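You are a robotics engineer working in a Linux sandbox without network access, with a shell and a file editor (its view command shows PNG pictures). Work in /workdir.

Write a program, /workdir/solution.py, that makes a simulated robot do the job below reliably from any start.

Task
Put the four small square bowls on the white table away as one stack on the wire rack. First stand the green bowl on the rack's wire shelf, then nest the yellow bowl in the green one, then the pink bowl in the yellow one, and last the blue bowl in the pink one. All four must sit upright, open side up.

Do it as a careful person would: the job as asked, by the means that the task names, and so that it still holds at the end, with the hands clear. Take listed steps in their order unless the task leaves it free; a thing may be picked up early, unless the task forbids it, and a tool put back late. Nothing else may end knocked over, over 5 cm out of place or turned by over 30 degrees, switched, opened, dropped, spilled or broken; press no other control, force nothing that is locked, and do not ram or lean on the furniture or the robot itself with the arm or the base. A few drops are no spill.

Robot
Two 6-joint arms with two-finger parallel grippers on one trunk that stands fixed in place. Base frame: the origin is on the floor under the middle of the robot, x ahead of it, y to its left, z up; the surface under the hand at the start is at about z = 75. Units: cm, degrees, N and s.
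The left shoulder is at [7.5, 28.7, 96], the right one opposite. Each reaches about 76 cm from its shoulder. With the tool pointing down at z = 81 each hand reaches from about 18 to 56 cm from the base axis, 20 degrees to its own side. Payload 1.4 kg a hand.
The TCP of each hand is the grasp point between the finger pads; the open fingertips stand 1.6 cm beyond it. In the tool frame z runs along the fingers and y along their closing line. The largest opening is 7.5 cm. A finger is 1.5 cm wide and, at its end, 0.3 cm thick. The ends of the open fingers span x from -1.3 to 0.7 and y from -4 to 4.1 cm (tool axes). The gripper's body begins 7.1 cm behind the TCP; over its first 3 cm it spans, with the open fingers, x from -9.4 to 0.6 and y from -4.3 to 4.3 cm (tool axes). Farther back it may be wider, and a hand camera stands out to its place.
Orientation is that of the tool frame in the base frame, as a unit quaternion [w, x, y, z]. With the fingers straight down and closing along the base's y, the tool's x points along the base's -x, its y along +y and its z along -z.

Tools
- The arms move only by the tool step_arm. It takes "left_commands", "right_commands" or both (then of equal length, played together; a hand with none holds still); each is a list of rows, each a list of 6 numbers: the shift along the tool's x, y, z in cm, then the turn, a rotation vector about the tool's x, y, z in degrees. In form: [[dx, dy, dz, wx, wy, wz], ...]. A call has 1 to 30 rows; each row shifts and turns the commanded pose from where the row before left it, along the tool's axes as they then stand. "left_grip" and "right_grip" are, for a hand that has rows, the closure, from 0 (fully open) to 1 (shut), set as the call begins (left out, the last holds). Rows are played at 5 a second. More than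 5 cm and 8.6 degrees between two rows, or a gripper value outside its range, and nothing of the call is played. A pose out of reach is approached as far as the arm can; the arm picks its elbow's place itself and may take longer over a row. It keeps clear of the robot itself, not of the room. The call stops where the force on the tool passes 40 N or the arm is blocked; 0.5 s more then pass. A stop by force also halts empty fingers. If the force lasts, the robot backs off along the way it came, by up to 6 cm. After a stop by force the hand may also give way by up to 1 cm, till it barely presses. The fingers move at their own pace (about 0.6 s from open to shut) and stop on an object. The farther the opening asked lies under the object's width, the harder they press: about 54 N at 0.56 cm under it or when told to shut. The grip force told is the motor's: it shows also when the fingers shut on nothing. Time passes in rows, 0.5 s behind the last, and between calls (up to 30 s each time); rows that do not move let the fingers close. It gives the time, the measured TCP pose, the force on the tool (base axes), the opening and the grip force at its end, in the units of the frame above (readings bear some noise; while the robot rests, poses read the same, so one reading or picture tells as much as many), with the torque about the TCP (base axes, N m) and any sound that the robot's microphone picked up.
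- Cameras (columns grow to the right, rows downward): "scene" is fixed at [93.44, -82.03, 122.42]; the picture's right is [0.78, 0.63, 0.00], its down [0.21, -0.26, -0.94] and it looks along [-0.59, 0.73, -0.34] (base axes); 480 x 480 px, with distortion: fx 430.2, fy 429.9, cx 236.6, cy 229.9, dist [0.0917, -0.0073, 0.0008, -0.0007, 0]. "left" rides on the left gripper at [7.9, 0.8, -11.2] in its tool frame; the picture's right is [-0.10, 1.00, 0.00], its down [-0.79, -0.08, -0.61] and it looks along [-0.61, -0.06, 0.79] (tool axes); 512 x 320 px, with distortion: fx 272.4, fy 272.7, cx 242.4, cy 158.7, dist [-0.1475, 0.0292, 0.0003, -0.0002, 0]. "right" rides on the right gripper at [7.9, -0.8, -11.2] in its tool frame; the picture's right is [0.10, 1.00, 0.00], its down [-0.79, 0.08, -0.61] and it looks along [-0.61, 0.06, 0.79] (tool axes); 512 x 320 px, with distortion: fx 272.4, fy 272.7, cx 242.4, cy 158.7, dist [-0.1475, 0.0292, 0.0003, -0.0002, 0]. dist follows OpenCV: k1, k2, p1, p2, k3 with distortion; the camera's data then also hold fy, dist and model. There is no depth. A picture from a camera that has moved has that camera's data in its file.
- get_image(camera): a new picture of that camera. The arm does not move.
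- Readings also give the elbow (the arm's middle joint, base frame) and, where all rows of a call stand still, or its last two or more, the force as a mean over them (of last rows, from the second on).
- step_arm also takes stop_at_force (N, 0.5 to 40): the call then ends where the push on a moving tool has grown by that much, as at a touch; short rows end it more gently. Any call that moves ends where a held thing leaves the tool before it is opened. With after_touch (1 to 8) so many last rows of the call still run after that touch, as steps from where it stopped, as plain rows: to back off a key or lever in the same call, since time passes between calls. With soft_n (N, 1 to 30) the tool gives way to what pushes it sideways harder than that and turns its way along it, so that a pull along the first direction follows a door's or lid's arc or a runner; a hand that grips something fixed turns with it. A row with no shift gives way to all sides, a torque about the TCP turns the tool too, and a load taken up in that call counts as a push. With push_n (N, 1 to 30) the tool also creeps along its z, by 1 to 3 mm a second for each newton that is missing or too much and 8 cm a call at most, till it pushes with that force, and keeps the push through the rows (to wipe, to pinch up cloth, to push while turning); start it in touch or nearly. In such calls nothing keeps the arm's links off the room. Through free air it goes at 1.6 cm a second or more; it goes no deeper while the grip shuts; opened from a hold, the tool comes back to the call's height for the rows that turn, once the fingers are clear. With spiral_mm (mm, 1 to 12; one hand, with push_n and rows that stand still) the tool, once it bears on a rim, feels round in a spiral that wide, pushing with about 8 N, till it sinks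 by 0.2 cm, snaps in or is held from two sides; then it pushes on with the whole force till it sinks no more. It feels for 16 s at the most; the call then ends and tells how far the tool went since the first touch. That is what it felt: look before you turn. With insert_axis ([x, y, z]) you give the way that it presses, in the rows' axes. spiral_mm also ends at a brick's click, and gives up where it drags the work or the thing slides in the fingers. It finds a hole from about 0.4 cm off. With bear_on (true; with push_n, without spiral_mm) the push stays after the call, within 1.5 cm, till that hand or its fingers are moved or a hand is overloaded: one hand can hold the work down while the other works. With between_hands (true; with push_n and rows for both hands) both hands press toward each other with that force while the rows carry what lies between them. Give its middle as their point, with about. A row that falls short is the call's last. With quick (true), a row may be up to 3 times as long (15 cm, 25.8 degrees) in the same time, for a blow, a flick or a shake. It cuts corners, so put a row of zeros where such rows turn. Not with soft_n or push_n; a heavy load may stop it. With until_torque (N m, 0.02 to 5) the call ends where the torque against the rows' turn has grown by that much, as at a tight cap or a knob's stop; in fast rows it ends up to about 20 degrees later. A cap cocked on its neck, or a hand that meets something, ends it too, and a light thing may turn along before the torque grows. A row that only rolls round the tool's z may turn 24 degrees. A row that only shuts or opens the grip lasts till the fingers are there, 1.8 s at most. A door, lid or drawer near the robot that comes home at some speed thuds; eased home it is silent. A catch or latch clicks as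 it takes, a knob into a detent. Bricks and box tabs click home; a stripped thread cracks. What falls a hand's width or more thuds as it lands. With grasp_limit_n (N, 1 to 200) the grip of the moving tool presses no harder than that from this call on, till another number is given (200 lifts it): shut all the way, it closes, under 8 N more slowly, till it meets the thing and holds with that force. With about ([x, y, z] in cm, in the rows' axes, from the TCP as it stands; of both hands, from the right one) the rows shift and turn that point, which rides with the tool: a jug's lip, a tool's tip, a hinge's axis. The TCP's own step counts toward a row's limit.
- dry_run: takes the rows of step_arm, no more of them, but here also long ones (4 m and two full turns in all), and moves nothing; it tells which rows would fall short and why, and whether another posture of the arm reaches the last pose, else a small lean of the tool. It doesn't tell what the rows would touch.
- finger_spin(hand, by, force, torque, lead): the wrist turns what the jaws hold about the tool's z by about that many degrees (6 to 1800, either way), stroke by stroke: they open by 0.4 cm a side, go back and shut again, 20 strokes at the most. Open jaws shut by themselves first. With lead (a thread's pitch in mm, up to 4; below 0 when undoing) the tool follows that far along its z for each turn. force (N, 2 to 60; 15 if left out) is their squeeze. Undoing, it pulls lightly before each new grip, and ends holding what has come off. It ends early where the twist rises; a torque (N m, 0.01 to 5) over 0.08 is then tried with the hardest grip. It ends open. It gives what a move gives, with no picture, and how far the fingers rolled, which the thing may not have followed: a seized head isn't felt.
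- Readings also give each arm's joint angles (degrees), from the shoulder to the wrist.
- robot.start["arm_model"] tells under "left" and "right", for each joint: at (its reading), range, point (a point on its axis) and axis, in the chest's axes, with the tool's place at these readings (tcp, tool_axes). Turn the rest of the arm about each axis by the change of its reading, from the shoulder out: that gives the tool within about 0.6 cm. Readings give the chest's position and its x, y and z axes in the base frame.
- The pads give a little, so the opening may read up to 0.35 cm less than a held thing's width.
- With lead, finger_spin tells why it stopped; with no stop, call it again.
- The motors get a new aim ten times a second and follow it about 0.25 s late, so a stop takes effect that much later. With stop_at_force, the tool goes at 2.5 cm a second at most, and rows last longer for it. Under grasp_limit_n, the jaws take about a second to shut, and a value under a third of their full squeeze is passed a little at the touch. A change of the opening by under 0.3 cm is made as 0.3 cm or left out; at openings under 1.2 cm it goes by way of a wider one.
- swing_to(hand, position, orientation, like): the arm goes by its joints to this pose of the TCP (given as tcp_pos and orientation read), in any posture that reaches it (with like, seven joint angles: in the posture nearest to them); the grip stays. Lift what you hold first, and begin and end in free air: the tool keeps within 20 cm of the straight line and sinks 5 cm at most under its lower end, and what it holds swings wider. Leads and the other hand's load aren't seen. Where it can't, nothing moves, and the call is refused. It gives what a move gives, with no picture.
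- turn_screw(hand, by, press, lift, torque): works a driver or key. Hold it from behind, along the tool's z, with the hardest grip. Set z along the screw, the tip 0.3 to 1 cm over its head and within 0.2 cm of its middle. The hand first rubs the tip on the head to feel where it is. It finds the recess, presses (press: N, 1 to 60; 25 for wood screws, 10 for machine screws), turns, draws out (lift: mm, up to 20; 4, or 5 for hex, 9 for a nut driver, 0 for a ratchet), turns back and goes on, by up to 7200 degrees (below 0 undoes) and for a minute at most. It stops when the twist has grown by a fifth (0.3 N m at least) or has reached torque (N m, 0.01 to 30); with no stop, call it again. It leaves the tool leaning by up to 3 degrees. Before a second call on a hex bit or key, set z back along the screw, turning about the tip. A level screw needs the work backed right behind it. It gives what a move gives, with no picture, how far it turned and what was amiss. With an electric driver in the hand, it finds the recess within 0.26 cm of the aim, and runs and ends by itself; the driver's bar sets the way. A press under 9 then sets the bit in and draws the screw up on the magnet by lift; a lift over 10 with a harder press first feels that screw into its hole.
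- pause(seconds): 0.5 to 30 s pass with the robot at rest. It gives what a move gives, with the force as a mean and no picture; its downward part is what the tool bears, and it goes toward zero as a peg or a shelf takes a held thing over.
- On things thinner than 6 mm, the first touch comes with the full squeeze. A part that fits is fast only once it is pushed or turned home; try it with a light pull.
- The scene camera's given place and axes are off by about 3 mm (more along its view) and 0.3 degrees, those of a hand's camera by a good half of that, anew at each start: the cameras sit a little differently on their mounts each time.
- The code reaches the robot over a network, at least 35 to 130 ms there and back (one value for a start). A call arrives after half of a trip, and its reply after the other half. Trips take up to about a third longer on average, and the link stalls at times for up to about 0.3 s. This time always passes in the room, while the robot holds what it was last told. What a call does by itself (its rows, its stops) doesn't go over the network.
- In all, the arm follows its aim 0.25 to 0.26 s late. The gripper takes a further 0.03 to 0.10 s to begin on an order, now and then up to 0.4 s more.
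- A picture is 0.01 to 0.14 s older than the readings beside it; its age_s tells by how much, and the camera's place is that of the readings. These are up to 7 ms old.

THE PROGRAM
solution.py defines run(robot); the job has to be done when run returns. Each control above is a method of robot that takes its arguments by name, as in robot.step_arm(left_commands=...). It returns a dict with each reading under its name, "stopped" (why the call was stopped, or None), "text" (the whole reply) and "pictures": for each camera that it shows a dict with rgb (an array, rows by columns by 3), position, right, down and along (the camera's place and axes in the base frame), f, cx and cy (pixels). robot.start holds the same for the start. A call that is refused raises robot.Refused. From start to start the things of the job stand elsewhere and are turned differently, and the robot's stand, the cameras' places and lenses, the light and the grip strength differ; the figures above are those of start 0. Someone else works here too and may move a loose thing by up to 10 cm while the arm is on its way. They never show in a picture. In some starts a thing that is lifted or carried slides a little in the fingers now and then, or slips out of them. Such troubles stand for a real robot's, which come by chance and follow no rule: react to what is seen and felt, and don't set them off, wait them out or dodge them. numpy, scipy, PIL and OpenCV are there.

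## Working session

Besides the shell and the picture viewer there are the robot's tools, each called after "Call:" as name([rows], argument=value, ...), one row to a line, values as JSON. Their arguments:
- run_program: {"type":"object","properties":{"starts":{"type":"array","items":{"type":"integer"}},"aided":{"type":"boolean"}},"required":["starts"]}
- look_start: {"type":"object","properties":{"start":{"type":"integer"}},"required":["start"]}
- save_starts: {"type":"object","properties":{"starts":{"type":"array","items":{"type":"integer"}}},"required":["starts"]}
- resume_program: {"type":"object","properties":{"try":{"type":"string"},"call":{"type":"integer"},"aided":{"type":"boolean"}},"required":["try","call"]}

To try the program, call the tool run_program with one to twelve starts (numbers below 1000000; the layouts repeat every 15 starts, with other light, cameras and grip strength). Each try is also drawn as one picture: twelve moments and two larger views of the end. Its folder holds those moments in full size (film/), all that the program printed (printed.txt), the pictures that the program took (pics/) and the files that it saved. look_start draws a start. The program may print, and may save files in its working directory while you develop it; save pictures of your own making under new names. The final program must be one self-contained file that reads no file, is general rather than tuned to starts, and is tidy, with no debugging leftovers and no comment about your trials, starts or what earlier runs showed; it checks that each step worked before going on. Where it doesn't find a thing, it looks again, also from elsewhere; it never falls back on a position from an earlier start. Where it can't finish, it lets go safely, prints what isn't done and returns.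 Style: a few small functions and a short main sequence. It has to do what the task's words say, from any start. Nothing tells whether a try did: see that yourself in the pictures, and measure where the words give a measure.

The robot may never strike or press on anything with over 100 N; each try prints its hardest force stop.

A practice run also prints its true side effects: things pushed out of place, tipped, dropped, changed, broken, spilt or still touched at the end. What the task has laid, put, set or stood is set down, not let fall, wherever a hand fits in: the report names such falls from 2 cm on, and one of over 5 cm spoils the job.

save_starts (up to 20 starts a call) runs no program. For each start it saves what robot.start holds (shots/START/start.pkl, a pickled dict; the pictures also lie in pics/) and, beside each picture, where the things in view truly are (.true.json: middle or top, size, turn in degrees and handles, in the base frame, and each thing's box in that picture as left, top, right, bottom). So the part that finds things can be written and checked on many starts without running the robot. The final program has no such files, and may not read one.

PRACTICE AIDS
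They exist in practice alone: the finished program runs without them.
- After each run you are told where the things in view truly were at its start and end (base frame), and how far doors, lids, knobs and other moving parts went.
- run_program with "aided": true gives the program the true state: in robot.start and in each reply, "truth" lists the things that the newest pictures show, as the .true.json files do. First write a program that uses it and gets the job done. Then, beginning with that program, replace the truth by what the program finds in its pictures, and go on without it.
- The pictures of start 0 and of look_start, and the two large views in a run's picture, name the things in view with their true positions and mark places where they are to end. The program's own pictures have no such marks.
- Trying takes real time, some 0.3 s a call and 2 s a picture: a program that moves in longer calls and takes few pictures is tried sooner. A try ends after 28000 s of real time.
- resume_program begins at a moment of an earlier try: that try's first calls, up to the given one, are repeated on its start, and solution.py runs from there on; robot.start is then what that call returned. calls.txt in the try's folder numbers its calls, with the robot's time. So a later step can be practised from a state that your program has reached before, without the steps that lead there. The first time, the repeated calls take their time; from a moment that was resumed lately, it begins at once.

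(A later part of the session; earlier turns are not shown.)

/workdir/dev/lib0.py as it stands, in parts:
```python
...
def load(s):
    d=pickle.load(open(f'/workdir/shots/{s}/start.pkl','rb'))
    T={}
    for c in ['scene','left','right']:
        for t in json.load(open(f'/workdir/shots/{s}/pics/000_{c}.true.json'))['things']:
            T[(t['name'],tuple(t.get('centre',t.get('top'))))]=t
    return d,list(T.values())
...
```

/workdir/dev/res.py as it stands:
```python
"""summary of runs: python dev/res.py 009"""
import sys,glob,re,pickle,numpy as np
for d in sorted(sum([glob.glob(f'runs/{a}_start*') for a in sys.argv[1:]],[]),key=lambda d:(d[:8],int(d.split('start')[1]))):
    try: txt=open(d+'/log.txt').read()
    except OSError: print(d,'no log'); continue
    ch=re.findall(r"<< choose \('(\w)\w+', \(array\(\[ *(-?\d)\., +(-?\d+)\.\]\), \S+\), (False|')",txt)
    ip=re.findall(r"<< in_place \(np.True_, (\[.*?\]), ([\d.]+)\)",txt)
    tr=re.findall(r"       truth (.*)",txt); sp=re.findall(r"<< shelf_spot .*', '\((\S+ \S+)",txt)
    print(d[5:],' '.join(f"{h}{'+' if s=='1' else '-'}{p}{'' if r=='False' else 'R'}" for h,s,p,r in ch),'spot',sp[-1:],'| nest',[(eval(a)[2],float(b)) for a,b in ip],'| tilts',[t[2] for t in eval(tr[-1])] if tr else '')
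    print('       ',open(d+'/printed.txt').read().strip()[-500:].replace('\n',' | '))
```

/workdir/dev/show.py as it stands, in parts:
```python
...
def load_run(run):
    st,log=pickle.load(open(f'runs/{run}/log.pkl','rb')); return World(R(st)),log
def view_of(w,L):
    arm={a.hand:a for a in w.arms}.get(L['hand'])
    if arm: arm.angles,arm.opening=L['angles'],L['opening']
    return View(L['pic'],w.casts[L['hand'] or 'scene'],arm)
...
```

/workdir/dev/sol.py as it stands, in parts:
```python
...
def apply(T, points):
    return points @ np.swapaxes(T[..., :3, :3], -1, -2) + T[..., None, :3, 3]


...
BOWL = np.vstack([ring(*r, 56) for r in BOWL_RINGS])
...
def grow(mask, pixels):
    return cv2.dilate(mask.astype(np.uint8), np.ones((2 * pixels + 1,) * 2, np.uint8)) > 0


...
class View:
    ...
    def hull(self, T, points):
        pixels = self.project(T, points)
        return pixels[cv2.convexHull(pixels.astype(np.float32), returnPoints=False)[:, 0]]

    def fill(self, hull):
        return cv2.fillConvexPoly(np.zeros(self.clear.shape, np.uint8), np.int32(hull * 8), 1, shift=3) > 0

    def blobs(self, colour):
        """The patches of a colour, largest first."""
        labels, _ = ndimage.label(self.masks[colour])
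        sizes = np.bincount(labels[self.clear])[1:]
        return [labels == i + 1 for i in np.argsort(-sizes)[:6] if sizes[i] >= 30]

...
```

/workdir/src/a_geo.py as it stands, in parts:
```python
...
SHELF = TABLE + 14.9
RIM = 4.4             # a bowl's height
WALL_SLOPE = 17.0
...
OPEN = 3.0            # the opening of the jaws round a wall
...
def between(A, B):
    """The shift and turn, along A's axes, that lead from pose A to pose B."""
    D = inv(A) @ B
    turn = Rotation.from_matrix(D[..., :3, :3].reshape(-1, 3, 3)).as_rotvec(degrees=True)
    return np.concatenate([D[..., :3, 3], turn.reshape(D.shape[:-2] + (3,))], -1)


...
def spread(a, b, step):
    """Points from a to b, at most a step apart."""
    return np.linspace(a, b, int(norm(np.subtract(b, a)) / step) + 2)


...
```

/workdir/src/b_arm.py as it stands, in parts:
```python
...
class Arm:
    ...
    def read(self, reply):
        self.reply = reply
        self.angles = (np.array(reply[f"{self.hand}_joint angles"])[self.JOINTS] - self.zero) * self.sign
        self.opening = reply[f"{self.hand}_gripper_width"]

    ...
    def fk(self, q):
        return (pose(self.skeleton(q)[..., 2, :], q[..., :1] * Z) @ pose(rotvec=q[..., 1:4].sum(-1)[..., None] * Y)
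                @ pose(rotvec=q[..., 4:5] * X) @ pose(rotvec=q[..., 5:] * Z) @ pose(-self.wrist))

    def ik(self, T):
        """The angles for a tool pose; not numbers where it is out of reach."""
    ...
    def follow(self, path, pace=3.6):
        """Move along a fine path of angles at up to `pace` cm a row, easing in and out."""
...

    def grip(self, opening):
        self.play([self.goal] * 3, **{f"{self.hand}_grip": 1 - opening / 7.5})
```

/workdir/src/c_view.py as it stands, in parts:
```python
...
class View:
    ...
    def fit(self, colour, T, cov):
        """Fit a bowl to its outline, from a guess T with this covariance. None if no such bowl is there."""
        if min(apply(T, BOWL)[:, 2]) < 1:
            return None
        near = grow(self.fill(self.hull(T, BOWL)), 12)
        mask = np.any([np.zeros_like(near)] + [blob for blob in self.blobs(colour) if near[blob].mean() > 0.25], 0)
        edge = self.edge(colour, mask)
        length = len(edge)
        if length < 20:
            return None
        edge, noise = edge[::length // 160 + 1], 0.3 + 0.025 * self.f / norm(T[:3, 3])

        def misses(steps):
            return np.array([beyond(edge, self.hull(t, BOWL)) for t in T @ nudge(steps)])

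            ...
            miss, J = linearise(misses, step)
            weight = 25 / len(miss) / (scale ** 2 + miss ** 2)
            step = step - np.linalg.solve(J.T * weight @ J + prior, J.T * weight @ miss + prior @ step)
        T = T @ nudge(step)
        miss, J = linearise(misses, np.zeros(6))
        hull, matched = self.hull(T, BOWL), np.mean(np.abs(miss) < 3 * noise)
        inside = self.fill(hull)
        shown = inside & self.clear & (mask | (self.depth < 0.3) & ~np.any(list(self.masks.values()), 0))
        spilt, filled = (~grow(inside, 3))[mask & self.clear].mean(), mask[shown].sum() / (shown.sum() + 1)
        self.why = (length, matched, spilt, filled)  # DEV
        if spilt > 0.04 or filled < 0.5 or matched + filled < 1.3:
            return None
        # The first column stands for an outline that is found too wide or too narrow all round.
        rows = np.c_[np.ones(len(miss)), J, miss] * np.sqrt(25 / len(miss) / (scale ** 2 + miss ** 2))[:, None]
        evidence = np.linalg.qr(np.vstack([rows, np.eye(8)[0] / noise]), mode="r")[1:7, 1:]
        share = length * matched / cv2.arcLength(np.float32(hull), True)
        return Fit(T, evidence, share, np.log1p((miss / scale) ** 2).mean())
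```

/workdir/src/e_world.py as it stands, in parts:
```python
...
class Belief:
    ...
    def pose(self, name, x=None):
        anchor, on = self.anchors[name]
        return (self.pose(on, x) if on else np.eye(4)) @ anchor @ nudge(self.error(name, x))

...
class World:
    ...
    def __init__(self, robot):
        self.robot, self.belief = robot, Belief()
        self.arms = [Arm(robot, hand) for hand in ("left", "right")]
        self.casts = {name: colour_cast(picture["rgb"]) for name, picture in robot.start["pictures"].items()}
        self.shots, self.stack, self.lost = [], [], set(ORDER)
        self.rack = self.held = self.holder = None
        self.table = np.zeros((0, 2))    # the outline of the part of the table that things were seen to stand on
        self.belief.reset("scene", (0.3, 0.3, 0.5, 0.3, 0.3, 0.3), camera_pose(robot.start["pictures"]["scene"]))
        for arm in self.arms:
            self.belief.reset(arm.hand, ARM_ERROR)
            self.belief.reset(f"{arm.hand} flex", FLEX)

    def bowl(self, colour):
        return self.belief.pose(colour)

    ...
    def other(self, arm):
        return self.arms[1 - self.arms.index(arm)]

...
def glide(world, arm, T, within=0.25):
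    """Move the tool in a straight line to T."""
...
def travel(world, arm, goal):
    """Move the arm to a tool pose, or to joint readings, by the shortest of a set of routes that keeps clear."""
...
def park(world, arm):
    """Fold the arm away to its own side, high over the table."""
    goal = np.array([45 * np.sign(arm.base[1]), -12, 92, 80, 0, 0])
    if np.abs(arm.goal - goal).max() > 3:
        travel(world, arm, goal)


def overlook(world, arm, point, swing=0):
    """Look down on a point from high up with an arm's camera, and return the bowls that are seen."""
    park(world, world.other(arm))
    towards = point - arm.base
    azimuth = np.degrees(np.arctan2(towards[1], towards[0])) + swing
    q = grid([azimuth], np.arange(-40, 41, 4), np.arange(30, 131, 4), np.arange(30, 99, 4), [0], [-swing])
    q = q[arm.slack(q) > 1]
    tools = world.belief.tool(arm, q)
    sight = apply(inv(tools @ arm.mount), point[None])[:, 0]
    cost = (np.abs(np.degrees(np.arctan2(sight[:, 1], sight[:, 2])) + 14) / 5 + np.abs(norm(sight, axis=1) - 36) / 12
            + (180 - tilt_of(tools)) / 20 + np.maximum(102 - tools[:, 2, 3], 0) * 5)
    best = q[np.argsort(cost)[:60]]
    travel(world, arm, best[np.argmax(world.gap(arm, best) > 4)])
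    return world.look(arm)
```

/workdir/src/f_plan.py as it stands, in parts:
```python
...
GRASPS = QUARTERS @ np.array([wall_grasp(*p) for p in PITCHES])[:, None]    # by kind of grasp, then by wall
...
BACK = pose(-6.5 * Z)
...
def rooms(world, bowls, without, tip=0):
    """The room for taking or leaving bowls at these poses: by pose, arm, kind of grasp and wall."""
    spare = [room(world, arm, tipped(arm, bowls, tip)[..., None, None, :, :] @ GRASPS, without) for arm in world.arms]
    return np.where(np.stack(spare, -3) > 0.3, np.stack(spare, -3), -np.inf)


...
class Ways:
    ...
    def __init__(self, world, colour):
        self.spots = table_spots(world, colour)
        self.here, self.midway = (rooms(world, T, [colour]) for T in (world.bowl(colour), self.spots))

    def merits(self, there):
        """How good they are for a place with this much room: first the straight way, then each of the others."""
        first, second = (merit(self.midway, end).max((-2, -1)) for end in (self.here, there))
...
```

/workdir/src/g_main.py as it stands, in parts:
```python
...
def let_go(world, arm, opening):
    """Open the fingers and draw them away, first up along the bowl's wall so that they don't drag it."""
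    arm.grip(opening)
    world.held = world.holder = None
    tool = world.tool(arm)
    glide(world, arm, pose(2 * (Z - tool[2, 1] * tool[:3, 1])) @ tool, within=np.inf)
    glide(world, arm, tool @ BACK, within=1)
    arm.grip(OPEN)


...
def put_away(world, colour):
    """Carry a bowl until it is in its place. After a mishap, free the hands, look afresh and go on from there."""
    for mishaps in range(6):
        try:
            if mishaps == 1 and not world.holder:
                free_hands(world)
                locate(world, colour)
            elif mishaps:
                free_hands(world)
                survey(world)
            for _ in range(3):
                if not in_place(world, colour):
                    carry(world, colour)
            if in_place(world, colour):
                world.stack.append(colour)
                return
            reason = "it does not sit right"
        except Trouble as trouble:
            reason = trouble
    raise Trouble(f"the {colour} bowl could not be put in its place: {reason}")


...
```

```bash
cd /workdir; python dev/res.py 013; python dev/marg.py 013; cat runs/013_start7/log.txt | cut -c1-220; grep -n -E "LOOK|obs|TROUBLE|>>|<<|yellow" runs/013_start54/log.txt | cut -c1-200 | sed -n 55,130p
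```

```text
013_start7  spot [] | nest [] | tilts 
        Not put away: green, yellow, pink, blue, because the left arm cannot reach that far. | looks 0 cpu 0 t 11.2 [] 0
013_start51 r+15R r-50 l+55 l+55 l+55 spot ['0.00 4.20'] | nest [(14.92, 0.4), (14.92, 0.4), (0.92, 1.4), (0.92, 1.4), (0.92, 1.4), (1.08, 1.2), (1.08, 1.2), (1.08, 1.2), (0.7, 1.1), (0.7, 1.1), (0.7, 1.1)] | tilts [0, 0, 0, 0]
        looks 34 cpu 53 t 240.1 [] 0
013_start53  spot [] | nest [] | tilts 
        Not put away: green, yellow, pink, blue, because the left arm cannot reach that far. | looks 0 cpu 0 t 9.2 [] 0
013_start54 r+15 r+15 r+15 r+15 r+15 r+15 r+15 spot ['0.00 0.00'] | nest [(14.86, 1.6), (14.86, 1.6), (14.86, 1.6)] | tilts [0]
        Not put away: yellow, pink, blue, because the yellow bowl could not be put in its place: the yellow bowl is not in sight. | looks 40 cpu 107 t 340.9 ['pick: the yellow bowl is not in sight'] 6
013_start55 r+30 r+30 r+35 r-40 r+40 spot ['-8.00 0.00'] | nest [(14.9, 0.2), (14.9, 0.2), (14.9, 0.2), (1.0, 0.3), (1.0, 0.3), (1.0, 0.3), (0.81, 0.9), (0.81, 0.9), (0.81, 0.9), (1.1, 0.9), (1.1, 0.9), (1.1, 0.9)] | tilts [0, 0, 0, 0]
        looks 32 cpu 43 t 206.0 ['pick: the green bowl has moved'] 1
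013_start56 r-45 r-50 r-50 r-50 spot ['-3.00 4.20'] | nest [(14.93, 1.4), (14.93, 1.4), (14.93, 1.4), (0.92, 1.9), (0.92, 1.9), (0.92, 1.9), (1.11, 1.4), (1.11, 1.4), (1.11, 1.4), (1.13, 1.8), (1.13, 1.8), (1.13, 1.8)] | tilts [0, 0, 0, 1]
        looks 29 cpu 35 t 183.1 [] 0
013_start57  spot [] | nest [] | tilts 
        Not put away: green, yellow, pink, blue, because the left arm cannot reach that far. | looks 0 cpu 0 t 12.7 [] 0
013_start58 r-55 l+50 l+55 l+55 l+55 spot ['-6.00 2.10'] | nest [(14.96, 0.6), (14.96, 0.6), (14.96, 0.6), (0.93, 1.9), (0.93, 1.9), (0.93, 1.9), (1.14, 1.0), (1.14, 1.0), (1.14, 1.0), (0.96, 1.6), (0.96, 1.6), (0.96, 1.6)] | tilts [0, 0, 0, 0]
        looks 31 cpu 38 t 204.0 ['pick: the pink bowl has moved'] 1
013_start7 slide 0 
013_start51 slide 5 g ez0.2 y0 | g ez0.0 y-3 | y rel[-0.1  0.1  0. ] y-4 mv0.1/0 | p rel[-0.   0.   0.1] y-3 mv0.4/1 | b rel[-0.2  0.1  0.3] y-1 mv0.1/1
013_start53 slide 0 
013_start54 slide 3 g ez-0.4 y1
013_start55 slide 2 g ez0.1 y0 | y rel[-0. -0.  0.] y2 mv0.0/1 | p rel[-0.1  0.1 -0. ] y0 mv0.0/0 | b rel[0.1 0.3 0. ] y0 mv0.0/0
013_start56 slide 4 g ez0.3 y0 | y rel[-0.3 -0.   0.2] y4 mv0.4/1 | p rel[ 0. -0.  0.] y-2 mv0.3/2 | b rel[0.2 0.1 0. ] y1 mv0.5/2
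013_start57 slide 0 
013_start58 slide 3 g ez0.3 y0 | y rel[-0.2  0.1  0.1] y-3 mv0.1/1 | p rel[-0.1  0.1 -0. ] y-2 mv0.3/1 | b rel[0.  0.1 0.1] y-4 mv0.0/0
>> free_hands
   call 1 left 3 rows t 1.6 tcp [25.24, 10.0, 103.13] F [0.8, -1.0, 0.1] w 3.05 0.2  
   call 2 right 3 rows t 3.0 tcp [28.86, -16.69, 103.25] F [0.3, 0.0, -0.4] w 3.02 0.1  
   call 3 left 19 rows t 7.4 tcp [23.77, 48.04, 102.16] F [2.3, 1.0, 1.6] w 3.05 0.1  
   settle 0.7 0.20/0.4 -> 0.20/0.4 in 0 slack 5.4 lead [ 0.15 -0.5   0.2  -0.2  -0.25  0.25]
   call 4 right 16 rows t 11.2 tcp [23.81, -48.05, 102.25] F [2.3, -1.4, 2.2] w 3.02 0.0  
   settle 0.7 0.25/0.4 -> 0.25/0.4 in 0 slack 5.4 lead [-0.15 -0.5   0.2  -0.2   0.25 -0.25]
126:<< in_place (np.True_, [0.17, 0.21, 14.86], 1.6) cpu 0.0
127:>> in_place green
128:<< in_place (np.True_, [0.17, 0.21, 14.86], 1.6) cpu 0.0
129:>> in_place yellow
130:<< in_place (np.False_, [-35.35, 13.29, -15.86], 0.1) cpu 0.0
131:>> choose yellow
132:<< choose ('right', (array([ 1., 15.]), np.int64(0)), False) cpu 0.9
133:>> pick right yellow
136:        obs blue NO [134.     0.61   0.     0.62]
137:        obs pink ok [149.     0.97   0.     0.97   0.5    0.35  10.81]
138:        obs yellow ok [275.     0.78   0.01   0.93   0.51   1.31   5.05]
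139:LOOK 11 call 37 right ['blue', 'pink', 'yellow'] cpu 0.3 cal [-0.7   0.64 -0.05 -1.04 -2.45  1.48 -0.25  0.05  0.3 ] [-0.19  0.15 -0.21 -0.36 -0.49  0.34]
140:       yellow (19.98 -22.43 75.06 yaw 26.8 tilt 0.3) err [-0.11  0.17  0.06] yaw -0.2 truetilt 0 z [75.0, 79.4] 
146:        obs blue ok [115.     0.78   0.     0.66   0.4    1.05   2.57]
147:        obs pink ok [151.     0.7    0.     0.9    0.29   0.99   8.7 ]
148:        obs yellow NO [293.     0.66   0.09   0.91]
149:LOOK 12 call 39 right ['blue', 'pink'] cpu 0.4 cal [-0.51  0.72 -0.07 -1.25 -2.28  1.75 -0.3   0.09  0.39] [-0.07 -0.03 -0.15 -0.55 -0.28 -0.12]
153:!! TROUBLE in pick the yellow bowl is not in sight
154:>> free_hands
159:>> locate yellow
162:        obs pink ok [194.     1.     0.     0.99   0.94   0.15   3.11]
163:        obs yellow ok [129.     1.     0.     1.     0.4    0.16   6.97]
164:LOOK 13 call 44 right ['pink', 'yellow'] cpu 0.1 cal [-0.45  0.58 -0.   -1.21 -2.13  1.72 -0.35  0.07  0.33] [ 0.06 -0.08 -0.06  0.29 -0.18 -0.47]
165:       yellow (20.05 -22.30 75.06 yaw 26.6 tilt 0.2) err [-0.04  0.3   0.06] yaw -0.4 truetilt 0 z [75.0, 79.4] 
168:>> in_place yellow
169:<< in_place (np.False_, [-35.64, 13.14, -15.34], 0.2) cpu 0.0
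170:>> choose yellow
171:<< choose ('right', (array([ 1., 15.]), np.int64(0)), False) cpu 0.9
172:>> pick right yellow
175:        obs blue ok [123.     0.83   0.     0.67   0.52   0.97   1.06]
176:        obs pink ok [149.     0.98   0.     0.97   0.51   0.31   4.39]
177:        obs yellow ok [335.     0.67   0.     0.94   0.55   1.56   3.69]
178:LOOK 14 call 46 right ['blue', 'pink', 'yellow'] cpu 0.3 cal [-0.43  0.53 -0.05 -1.15 -2.05  1.79 -0.35  0.08  0.3 ] [-0.1   0.12 -0.13 -0.14 -0.29  0.43]
179:       yellow (20.01 -22.33 75.07 yaw 26.5 tilt 0.4) err [-0.07  0.27  0.07] yaw -0.5 truetilt 0 z [75.0, 79.4] 
185:        obs blue ok [112.     0.82   0.     0.67   0.41   0.94   0.97]
186:        obs pink ok [131.     0.8    0.     0.89   0.29   0.7    3.56]
187:        obs yellow NO [292.     0.62   0.08   0.91]
188:LOOK 15 call 48 right ['blue', 'pink'] cpu 0.3 cal [-0.41  0.5  -0.07 -1.13 -2.01  1.84 -0.36  0.09  0.3 ] [-0.08  0.03 -0.11 -0.35 -0.08 -0.  ]
192:!! TROUBLE in pick the yellow bowl is not in sight
193:>> free_hands
198:>> survey
201:        obs blue ok [139.     1.     0.     0.9    0.9    0.39  20.07]
202:        obs pink ok [109.     0.92   0.     0.71   0.81   0.55   0.83]
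203:        obs yellow ok [111.     0.83   0.     0.94   0.74   0.67   0.55]
204:        obs green ok [155.     1.     0.     1.     0.93   0.14   3.13]
205:LOOK 16 call 53 scene ['blue', 'green', 'pink', 'yellow'] cpu 0.3 cal  
207:       yellow (20.12 -22.12 75.05 yaw 27.0 tilt 0.4) err [0.03 0.48 0.05] yaw 0.0 truetilt 0 z [75.0, 79.4] 
214:        obs blue NO [98.    0.61  0.    0.52]
215:        obs pink ok [183.     1.     0.     0.98   0.92   0.2    0.75]
216:        obs yellow ok [142.     0.87   0.     0.97   0.42   0.59   1.43]
217:        obs green ok [64.    1.    0.    1.    0.5   0.18  1.91]
218:LOOK 17 call 56 left ['green', 'pink', 'yellow'] cpu 0.3 cal [ 0.1  -0.11 -0.05 -0.03 -0.22 -0.9  -0.09  0.24  0.15] [-0.07  0.03 -0.05 -0.05  0.11  0.03]
220:       yellow (20.08 -22.14 75.05 yaw 26.8 tilt 0.4) err [-0.    0.45  0.05] yaw -0.2 truetilt 0 z [75.0, 79.4] 
228:        obs pink ok [154.     1.     0.     0.99   0.77   0.12   0.68]
229:        obs green ok [217.     0.96   0.     1.     0.86   0.35   0.84]
230:LOOK 18 call 60 right ['green', 'pink'] cpu 0.1 cal [-0.32  0.45 -0.14 -1.2  -2.08  1.58 -0.34  0.13  0.24] [-0.03  0.05 -0.02 -0.2  -0.04  0.04]
234:>> locate_rack
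235:>> find_rack
236:<< find_rack ('(44.40 -52.00 75.00 yaw 45.0 tilt 0.0)', 0.25) cpu 6.8
239:        obs green ok [126.     1.     0.     1.     0.46   0.1    0.64]
240:LOOK 19 call 62 right ['green'] cpu 0.1 cal [-0.31  0.43 -0.13 -1.18 -2.09  1.58 -0.34  0.14  0.23] [ 0.    0.09 -0.   -0.03 -0.01 -0.07]
243:>> find_rack
244:<< find_rack ('(44.40 -51.60 75.00 yaw 44.0 tilt 0.0)', 0.33) cpu 8.9
245:>> in_place yellow
246:<< in_place (np.False_, [-36.08, 13.08, -15.09], 0.4) cpu 0.0
247:>> choose yellow
248:<< choose ('right', (array([ 1., 15.]), np.int64(0)), False) cpu 0.8
249:>> pick right yellow
252:        obs blue ok [122.     0.76   0.     0.65   0.47   1.31   3.5 ]
253:        obs pink ok [153.     0.97   0.     0.98   0.51   0.32   3.14]
254:        obs yellow ok [267.     0.74   0.01   0.93   0.48   1.29   1.57]
255:LOOK 20 call 64 right ['blue', 'pink', 'yellow'] cpu 0.3 cal [-0.29  0.42 -0.19 -1.15 -2.05  1.61 -0.32  0.16  0.22] [-0.14  0.06 -0.07 -0.26 -0.19  0.01]
256:       yellow (20.09 -22.13 75.04 yaw 26.8 tilt 0.6) err [0.01 0.47 0.04] yaw -0.2 truetilt 0 z [75.0, 79.4] 
262:        obs blue ok [108.     0.83   0.     0.65   0.4    0.9    4.15]
263:        obs pink ok [158.     0.72   0.     0.9    0.31   1.04   9.33]
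264:        obs yellow NO [286.     0.61   0.09   0.9 ]
```

```bash
cd /workdir && cat dev/show.py dev/edges.py dev/replay.py
```

```text
import sys,pickle; sys.path.insert(0,'dev')
from sol import *
from PIL import Image, ImageDraw
class R:
    def __init__(s,st): s.start=st
def load_run(run):
    st,log=pickle.load(open(f'runs/{run}/log.pkl','rb')); return World(R(st)),log
def view_of(w,L):
    arm={a.hand:a for a in w.arms}.get(L['hand'])
    if arm: arm.angles,arm.opening=L['angles'],L['opening']
    return View(L['pic'],w.casts[L['hand'] or 'scene'],arm)
if __name__=='__main__':
    w,log=load_run(sys.argv[1]); tiles=[]; masks='m' in sys.argv
    for i in [int(a) for a in sys.argv[2:] if a!='m']:
        L=log[i]; v=view_of(w,L); im=np.clip(v.image,0,255).astype(np.uint8); im[~v.clear]=im[~v.clear]//2+np.uint8([0,0,50])
        if masks:
            for c,col in zip(ORDER,[(0,255,0),(255,220,0),(255,100,200),(0,120,255)]): im[v.masks[c]]=col
        im=Image.fromarray(im); D=ImageDraw.Draw(im)
        for c,P in L['poses'].items():
            T=inv(L['camera'])@P
            if apply(T,BOWL)[:,2].min()>1: h=v.hull(T,BOWL); D.line(np.vstack([h,h[:1]]).ravel().tolist(),fill='white' if c in L['seen'] else 'red')
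        D.text((4,4),f"{i} {L['hand']} {L['seen']}",fill='red'); tiles.append(im)
    W,H=max(t.size[0] for t in tiles),max(t.size[1] for t in tiles); n=2 if len(tiles)<=4 else 3; M=Image.new('RGB',(W*n,H*((len(tiles)+n-1)//n)))
    for i,t in enumerate(tiles): M.paste(t,(W*(i%n),H*(i//n)))
    M.save('dev/z.png')
import sys; sys.path.insert(0,'dev')
from show import *
tiles=[]
for a in sys.argv[1:]:
    run,i=a.split(':'); w,log=load_run(run); L=log[int(i)]; v=view_of(w,L); im=np.clip(v.image,0,255).astype(np.uint8); im[~v.clear]=im[~v.clear]//2+np.uint8([0,0,50])
    im=Image.fromarray(im[:300,40:570]).resize((1060,600),Image.BICUBIC); D=ImageDraw.Draw(im)
    for c,col in zip(ORDER,['lime','red','magenta','cyan']):
        b=v.blobs(c)
        if b:
            for p in v.edge(c,np.any(b[:2],0)): x,y=(p-(40,0))*2+.5; D.ellipse([x-1,y-1,x+1,y+1],fill=col)
    for c,P in L['poses'].items():
        T=inv(L['camera'])@P
        if apply(T,BOWL)[:,2].min()>1: h=(v.hull(T,BOWL)-(40,0))*2+.5; D.line(np.vstack([h,h[:1]]).ravel().tolist(),fill='white')
    D.text((4,4),a,fill='red'); tiles.append(im)
M=Image.new('RGB',(2120,600*((len(tiles)+1)//2)))
for i,t in enumerate(tiles): M.paste(t,(1060*(i%2),600*(i//2)))
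M.save('dev/z.png')
"""replay each logged look with the present code: python dev/replay.py 008 009"""
import sys,glob; sys.path.insert(0,'dev')
from show import *
import sol
def yaw_of(P): return np.degrees(np.arctan2(P[1,0]-P[0,1],P[0,0]+P[1,1]))
rows=[]
for d in sorted(sum([glob.glob(f'runs/{a}_start*') for a in sys.argv[1:]],[])):
    try: w,log=load_run(d[5:])
    except Exception as e: continue
    for i,L in enumerate(log):
        v=view_of(w,L); w.belief.__dict__=copy.deepcopy(L['before']); w.held=L['held']; w.stack=L['stack']; w.holder={a.hand:a for a in w.arms}.get(L['holder'])
        if v.arm: w.belief.reset(f'{v.arm.hand} flex',FLEX)
        T=[t for t in L['truth'] or [] if t['name']=='square bowl']
        for c in w.standing()[::-1]+([w.held] if w.held and v.arm is w.holder else []):
            v.why=(); held=c==w.held
            if held: w.belief.loosen('grasp',np.multiply(SLID,.15))
            f=w.belief.observe(v,c,held)
            if not v.why or not T: continue
            P=w.belief.tool(v.arm,v.angles)@inv(w.belief.pose('grasp')) if held else w.bowl(c); m=(P@[0,0,2.2,1])[:3]; t=min(T,key=lambda t:norm(t['centre']-m))
            rows.append((d[5:],i,c,held,c in w.stack,bool(f),L['camera'][2,3]<P[2,3],norm(m-t['centre']),abs((yaw_of(P)-t['yaw']+45)%90-45),*(list(v.why)+[np.nan]*3)[:7]))
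pickle.dump(rows,open('dev/rows.pkl','wb'))
```

```bash
cd /workdir && python dev/show.py 013_start54 11 12 13 16 && cp dev/z.png dev/z1.png && python dev/show.py 013_start54 m 11 12 13 16
```

```text
(no output)
```

View /workdir/dev/z1.png

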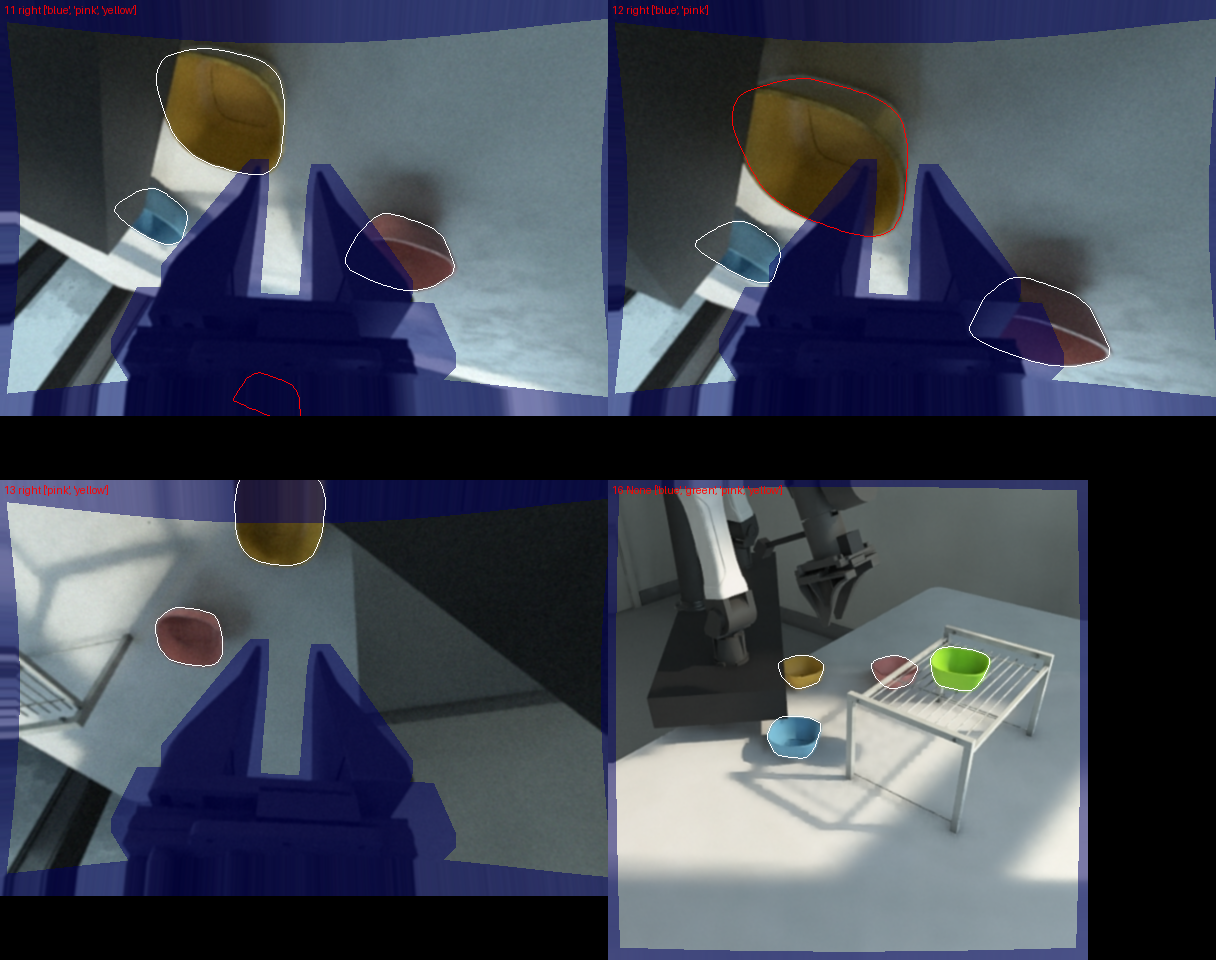

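View /workdir/dev/z.png

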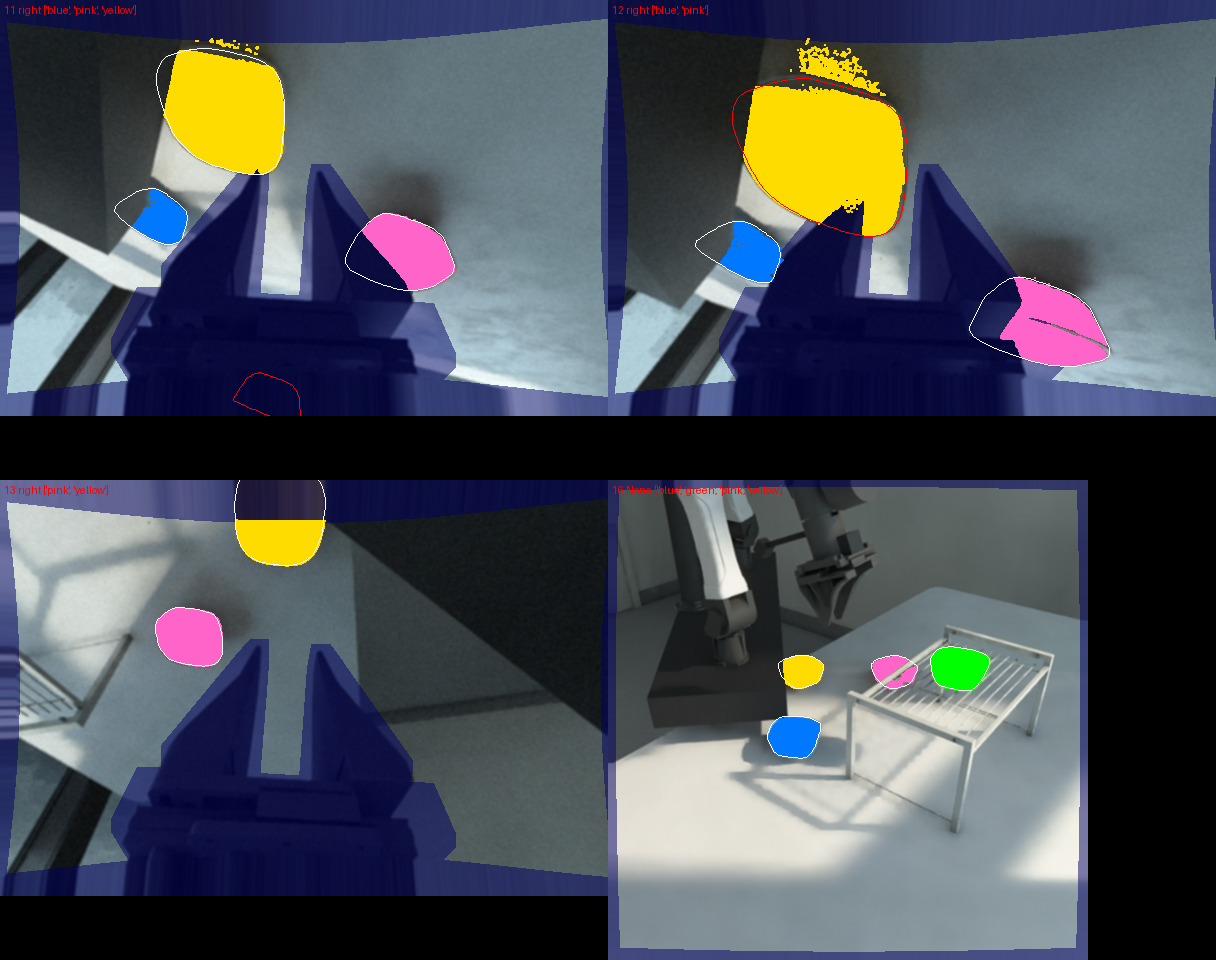

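```bash
cd /workdir && cat > dev/blobs.py <<'EOF'
"""depth of blobs inside / outside of the true bowls"""
import sys,glob; sys.path.insert(0,'dev')
from show import *
rows=[]
for d in sorted(sum([glob.glob(f'runs/{a}_start*') for a in sys.argv[1:]],[])):
    try: w,log=load_run(d[5:])
    except Exception as e: continue
    for i,L in enumerate(log):
        v=view_of(w,L)
        for c,P in L['poses'].items():
            T=inv(L['camera'])@P
            if apply(T,BOWL)[:,2].min()<1: continue
            ins=v.fill(v.hull(T,BOWL)); near=grow(ins,12)
            B=[b for b in v.blobs(c) if near[b].mean()>.25]
            if not B: continue
            top=np.median(v.depth[B[0]])
            for k,b in enumerate(B):
                rows.append((d[5:],i,c,k,int(b.sum()),float(grow(ins,2)[b].mean()),float(np.median(v.depth[b])),float(top),float(np.percentile(v.depth[b&ins],5)) if (b&ins).any() else 0,float(np.median(v.depth[b&~grow(ins,4)])) if (b&~grow(ins,4)).sum()>30 else np.nan,int((b&~grow(ins,4)&v.clear).sum()),c in L['seen']))
pickle.dump(rows,open('dev/blobs.pkl','wb'))
EOF
time python dev/blobs.py 012 013; python - <<'EOF'
import pickle,numpy as np
R=pickle.load(open('/workdir/dev/blobs.pkl','rb'))
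for c in ('green','yellow','pink','blue'):
    m=[r for r in R if r[2]==c and r[3]==0 and r[5]>.9 and r[11]]
    print(c,'main depth pct',np.percentile([r[6] for r in m],[0,1,10,50,90,100]).round(2),'5th/median',np.percentile([r[8]/r[6] for r in m],[0,1,10,50]).round(2))
    s=[r for r in R if r[2]==c and r[3]>0 and r[5]>.9 and r[11]]
    if s: print('   secondary inside',len(s),np.percentile([r[6]/r[7] for r in s],[0,1,10,50,90]).round(2))
    s=[r for r in R if r[2]==c and r[3]>0 and r[5]<.5]
    if s: print('   secondary outside',len(s),np.percentile([r[6]/r[7] for r in s],[0,10,50,90,100]).round(2))
    s=[r for r in R if r[2]==c and r[3]==0 and r[10]>30 and r[5]>.7]
    print('   main with spill',[(r[0],r[1],r[10],round(r[9]/r[7],2),r[11]) for r in s][:20])
EOF
python - <<'EOF'
import sys; sys.path.insert(0,'/workdir/dev'); import os; os.chdir('/workdir')
from show import *
w,log=load_run('013_start54'); L=log[12]; v=view_of(w,L)
im=np.clip((v.image-4)*2.2,0,255).astype(np.uint8)[20:260,100:340]; d=np.clip(v.depth*150,0,255).astype(np.uint8)[20:260,100:340]
Image.fromarray(np.hstack([im,np.dstack([d]*3)])).resize((1440,720),Image.BICUBIC).save('dev/z.png')
EOF
```

```text
green main depth pct [0.77 0.8  0.99 1.23 1.5  1.75] 5th/median [0.4  0.41 0.45 0.52]
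   secondary inside 7 [0.54 0.55 0.66 0.89 1.04]
   main with spill [('012_start51', 31, 55, 0.54, False)]
yellow main depth pct [0.69 0.71 0.78 0.85 1.06 1.29] 5th/median [0.43 0.43 0.5  0.61]
   secondary inside 5 [0.66 0.67 0.69 0.9  1.16]
   secondary outside 20 [0.32 0.32 0.33 0.36 0.36]
   main with spill [('012_start29', 18, 33, 0.45, True), ('012_start29', 24, 70, 0.61, False), ('012_start51', 31, 54, 0.58, False), ('013_start51', 33, 43, 0.59, False), ('013_start58', 28, 47, 0.7, False)]
pink main depth pct [0.35 0.36 0.4  0.44 0.56 0.62] 5th/median [0.44 0.48 0.54 0.63]
   secondary inside 13 [0.52 0.52 0.55 0.68 0.87]
   main with spill [('012_start45', 11, 492, 0.52, True), ('012_start48', 12, 1478, 0.51, False), ('012_start51', 14, 449, 0.49, True), ('012_start51', 31, 42, 0.74, False), ('012_start52', 16, 584, 0.52, True), ('013_start51', 16, 592, 0.5, True), ('013_start51', 31, 135, 0.81, False)]
blue main depth pct [0.32 0.33 0.42 0.48 0.57 0.71] 5th/median [0.45 0.55 0.61 0.72]
   secondary inside 25 [0.56 0.56 0.66 0.87 1.07]
   main with spill []
real	0m31.474s
user	0m31.406s
sys	0m0.936s
```

View /workdir/dev/z.png

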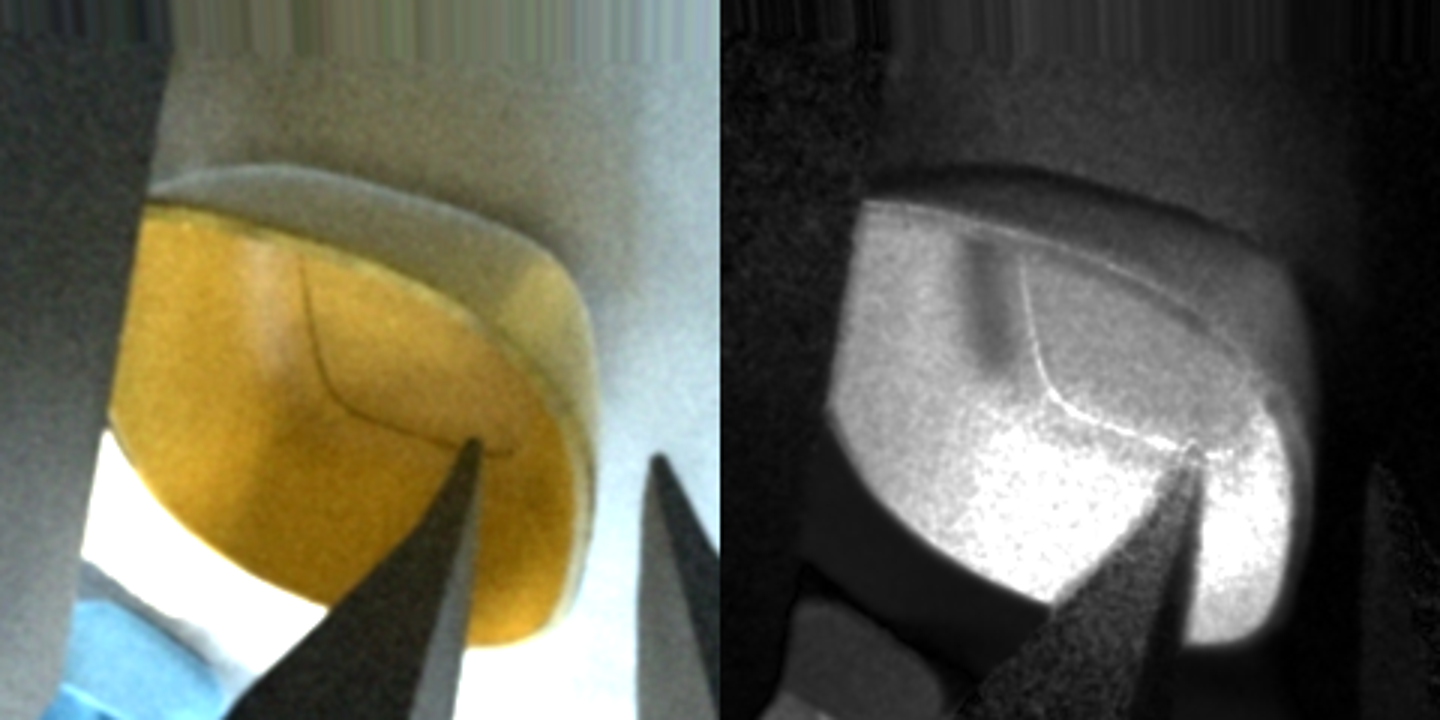

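```bash
cd /workdir && python dev/replay.py 012 013 && cp dev/rows.pkl dev/rows_old.pkl && python - <<'EOF'
def sub(path, old, new):
    s = open(path).read(); assert s.count(old) == 1, (path, old, s.count(old)); open(path, 'w').write(s.replace(old, new))
sub('src/c_view.py', '''        mask = np.any([np.zeros_like(near)] + [blob for blob in self.blobs(colour) if near[blob].mean() > 0.25], 0)
''', '''        blobs = [blob for blob in self.blobs(colour) if near[blob].mean() > 0.25]
        if not blobs:
            return None
        # Much paler patches are the glow that a bowl casts on the table.
        usual = np.median(self.depth[np.any(blobs, 0) & self.clear])
        mask = np.any([blob for blob in blobs if np.median(self.depth[blob & self.clear]) > usual / 2], 0)
''')
sub('src/c_view.py', '''        spilt, filled = (~grow(inside, 3))[mask & self.clear].mean(), mask[shown].sum() / (shown.sum() + 1)
''', '''        spilt = (~grow(inside, 3))[mask & self.clear & (self.depth > 0.7 * usual)].mean()
        filled = mask[shown].sum() / (shown.sum() + 1)
''')
sub('src/f_plan.py', '''        self.here, self.midway = (rooms(world, T, [colour]) for T in (world.bowl(colour), self.spots))
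''', '''        self.here, self.midway = (rooms(world, T, [colour]) for T in (world.bowl(colour), self.spots))
        for tool in world.tried:
            self.here -= 2 * (norm(between(tool, world.bowl(colour) @ GRASPS) / (3, 3, 3, 30, 30, 30), axis=-1) < 1)
''')
sub('src/e_world.py', '''        self.table = np.zeros((0, 2))    # the outline''', '''        self.tried = []                  # where the tool has gone to take the present bowl; a retry goes elsewhere
        self.table = np.zeros((0, 2))    # the outline''')
sub('src/g_main.py', '''    park(world, world.other(arm))
    travel(world, arm, world.bowl(colour) @ grasp @ BACK)
''', '''    world.tried.append(world.bowl(colour) @ grasp)
    park(world, world.other(arm))
    travel(world, arm, world.bowl(colour) @ grasp @ BACK)
''')
sub('src/g_main.py', '''    for mishaps in range(6):
''', '''    world.tried.clear()
    for mishaps in range(6):
''')
sub('src/g_main.py', '''            tool = world.tool(arm)
            glide(world, arm, pose(max(99 - tool[2, 3], 0) * Z) @ tool, within=np.inf)
            arm.grip(OPEN)
''', '''            arm.rise_to(SAFE_HEIGHT)
            arm.grip(OPEN)
''')
sub('src/b_arm.py', '''    def grip(self, opening):''', '''    def rise_to(self, height):
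        tool = self.fk(self.goal)
        if tool[2, 3] < height:
            self.follow(self.ik(pose(spread(0 * Z, (height - tool[2, 3]) * Z, 1)) @ tool))

    def grip(self, opening):''')
sub('src/a_geo.py', '''RIM = 4.4   ''', '''SAFE_HEIGHT = 99.0    # a hand this high is clear of the rack, wherever that stands
RIM = 4.4   ''')
EOF
dev/build.sh dev && python dev/replay.py 012 013 && python - <<'EOF'
import pickle,numpy as np
A={r[:4]:r for r in pickle.load(open('/workdir/dev/rows_old.pkl','rb'))}; B={r[:4]:r for r in pickle.load(open('/workdir/dev/rows.pkl','rb'))}
print(len(A),len(B),sum(r[5] for r in A.values()),sum(r[5] for r in B.values()))
for k in B:
    if k in A and A[k][5]!=B[k][5]: print(k,A[k][5],B[k][5],np.round(A[k][7:],2),np.round(B[k][7:],2))
print('rejected, not stack:')
for k,r in B.items():
    if not r[5] and not r[4]: print(k,np.round(r[7:],2))
EOF
python - <<'EOF'
import pickle,glob
for d in sorted(glob.glob('/workdir/runs/012_*')+glob.glob('/workdir/runs/013_*')):
    st,_=pickle.load(open(d+'/log.pkl','rb')); print(d[-12:],st['left_tcp_pos'],st['right_tcp_pos'],st['left_joint angles'][4:],st['right_joint angles'][4:])
EOF
```

```text
1102 dev/sol.py
1054 1054 1025 1032
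('012_start48', 12, 'pink', False) False True [4.90e-01 8.40e-01 2.82e+02 1.00e+00 5.00e-02 9.90e-01      nan      nan
      nan] [4.90e-01 7.70e-01 2.82e+02 1.00e+00 0.00e+00 9.90e-01 8.00e-02 1.40e-01
 1.65e+00]
('013_start54', 12, 'yellow', False) False True [2.30e-01 3.70e-01 2.93e+02 6.60e-01 9.00e-02 9.10e-01      nan      nan
      nan] [2.00e-01 1.07e+00 3.76e+02 6.00e-01 0.00e+00 9.20e-01 4.20e-01 1.76e+00
 3.54e+00]
('013_start54', 15, 'yellow', False) False True [2.90e-01 5.50e-01 2.92e+02 6.20e-01 8.00e-02 9.10e-01      nan      nan
      nan] [2.80e-01 8.20e-01 3.70e+02 5.40e-01 0.00e+00 9.20e-01 3.80e-01 1.84e+00
 3.79e+00]
('013_start54', 21, 'yellow', False) False True [5.00e-01 2.10e-01 2.86e+02 6.10e-01 9.00e-02 9.00e-01      nan      nan
      nan] [4.90e-01 2.30e-01 3.72e+02 5.40e-01 0.00e+00 9.10e-01 3.80e-01 1.87e+00
 3.82e+00]
('013_start54', 27, 'yellow', False) False True [5.30e-01 3.10e-01 2.85e+02 5.80e-01 9.00e-02 8.90e-01      nan      nan
      nan] [5.10e-01 3.80e-01 3.70e+02 5.20e-01 0.00e+00 9.10e-01 3.60e-01 1.87e+00
 4.36e+00]
('013_start54', 33, 'yellow', False) False True [5.40e-01 3.50e-01 2.91e+02 5.80e-01 7.00e-02 9.00e-01      nan      nan
      nan] [5.40e-01 4.00e-01 3.61e+02 5.00e-01 0.00e+00 9.10e-01 3.40e-01 1.89e+00
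 3.19e+00]
('013_start54', 39, 'yellow', False) False True [5.40e-01 3.80e-01 2.89e+02 5.90e-01 9.00e-02 8.90e-01      nan      nan
      nan] [5.40e-01 3.50e-01 3.74e+02 5.10e-01 0.00e+00 9.10e-01 3.60e-01 1.94e+00
 3.95e+00]
rejected, not stack:
('012_start47', 15, 'pink', False) [  3.89   0.4  305.     0.46   0.     0.9    0.37   2.    34.21]
('012_start47', 16, 'pink', False) [  5.27   0.91 302.     0.54   0.     0.76   0.33   2.62  37.24]
('012_start48', 3, 'green', False) [  1.4    0.18 106.     0.68   0.     0.49    nan    nan    nan]
('012_start48', 9, 'yellow', False) [7.50e+00 3.36e+00 2.37e+02 3.00e-02 7.50e-01 1.10e-01      nan      nan
      nan]
('012_start50', 3, 'green', False) [  1.08   0.2  105.     0.8    0.     0.49    nan    nan    nan]
('012_start51', 11, 'blue', False) [ 0.15  0.19 42.    0.5   0.    0.54   nan   nan   nan]
('012_start7', 7, 'pink', False) [4.00e-01 2.72e+00 2.42e+02 2.00e-02 2.50e-01 8.60e-01      nan      nan
      nan]
('013_start54', 1, 'blue', False) [ 1.32  1.37 78.    0.56  0.    0.44   nan   nan   nan]
('013_start54', 11, 'blue', False) [  0.41   1.66 134.     0.61   0.     0.62    nan    nan    nan]
('013_start54', 17, 'blue', False) [ 0.37  0.65 98.    0.61  0.    0.52   nan   nan   nan]
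('013_start54', 23, 'blue', False) [ 0.32  0.43 98.    0.62  0.    0.52   nan   nan   nan]
('013_start54', 29, 'blue', False) [ 0.32  0.63 95.    0.63  0.    0.51   nan   nan   nan]
('013_start54', 35, 'blue', False) [ 0.31  0.44 94.    0.66  0.    0.52   nan   nan   nan]
('013_start55', 5, 'green', False) [7.17e+00 5.40e-01 2.69e+02 1.00e-02 2.80e-01 3.10e-01      nan      nan
      nan]
('013_start55', 7, 'pink', False) [ 0.79  0.21 63.    0.7   0.    0.52   nan   nan   nan]
('013_start55', 18, 'blue', False) [  0.97   0.55 226.     0.94   0.     0.49    nan    nan    nan]
('013_start58', 17, 'pink', False) [7.10e+00 2.50e-01 1.96e+02 1.70e-01 4.70e-01 2.50e-01      nan      nan
      nan]
/012_start28 [27.72, 18.43, 103.11] [39.82, -29.73, 88.42] [87.5, 89.8, 23.5] [59.6, 89.6, -0.3]
/012_start29 [30.71, 29.96, 103.16] [21.51, -51.14, 103.04] [87.1, 90.3, -0.2] [86.8, 90.5, -46.4]
/012_start45 [25.08, 10.85, 103.16] [24.54, -47.86, 103.11] [87.5, 89.7, 39.0] [86.9, 90.5, -37.4]
/012_start46 [30.57, 29.92, 103.13] [17.9, -53.0, 103.21] [87.3, 90.0, -0.4] [86.8, 90.7, -54.3]
/012_start47 [30.66, 30.05, 103.15] [19.02, -52.85, 103.15] [87.1, 89.5, -0.4] [85.9, 90.5, -52.5]
/012_start48 [24.69, 11.48, 103.2] [39.56, -30.29, 88.43] [87.5, 89.6, 38.5] [60.1, 90.4, -0.2]
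/012_start49 [30.6, 30.23, 103.07] [26.65, -36.94, 103.15] [87.1, 90.3, -0.2] [87.2, 90.4, -15.7]
/012_start50 [29.1, 16.15, 103.15] [39.66, -29.75, 88.41] [87.5, 89.7, 26.4] [60.0, 89.6, -0.3]
/012_start51 [31.35, 30.0, 103.24] [25.85, -46.53, 103.11] [85.7, 90.4, -0.2] [86.9, 90.6, -33.8]
/012_start52 [30.33, 30.02, 103.12] [29.27, -15.95, 103.14] [87.9, 90.4, -0.2] [87.3, 89.6, 26.6]
s/012_start7 [25.24, 9.99, 103.13] [28.85, -16.68, 103.25] [87.7, 89.6, 39.8] [87.3, 89.6, 25.7]
s/012_start9 [39.68, 29.83, 88.44] [39.7, -29.76, 88.52] [59.9, 89.6, -0.3] [60.0, 89.5, -0.3]
/013_start51 [31.35, 30.0, 103.24] [25.85, -46.53, 103.11] [85.7, 90.4, -0.2] [86.9, 90.6, -33.8]
/013_start53 [30.6, 30.05, 103.26] [30.72, -24.65, 103.22] [87.6, 90.5, -0.2] [87.5, 89.5, 10.1]
/013_start54 [39.76, 30.11, 88.48] [39.69, -30.26, 88.57] [59.9, 90.3, -0.3] [60.1, 90.4, -0.3]
/013_start55 [30.56, 29.94, 103.13] [24.19, -48.75, 103.06] [87.4, 90.4, -0.2] [86.7, 90.6, -39.2]
/013_start56 [30.53, 29.98, 103.16] [20.88, -51.72, 103.07] [87.6, 90.3, -0.3] [86.6, 90.1, -48.4]
/013_start57 [29.13, 16.26, 103.18] [39.69, -29.75, 88.47] [87.6, 89.7, 26.4] [59.8, 89.8, -0.2]
/013_start58 [28.0, 18.36, 103.14] [39.84, -29.74, 88.42] [87.5, 90.3, 23.9] [59.7, 89.6, -0.3]
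s/013_start7 [25.24, 9.99, 103.13] [28.85, -16.68, 103.25] [87.7, 89.6, 39.8] [87.3, 89.6, 25.7]
```

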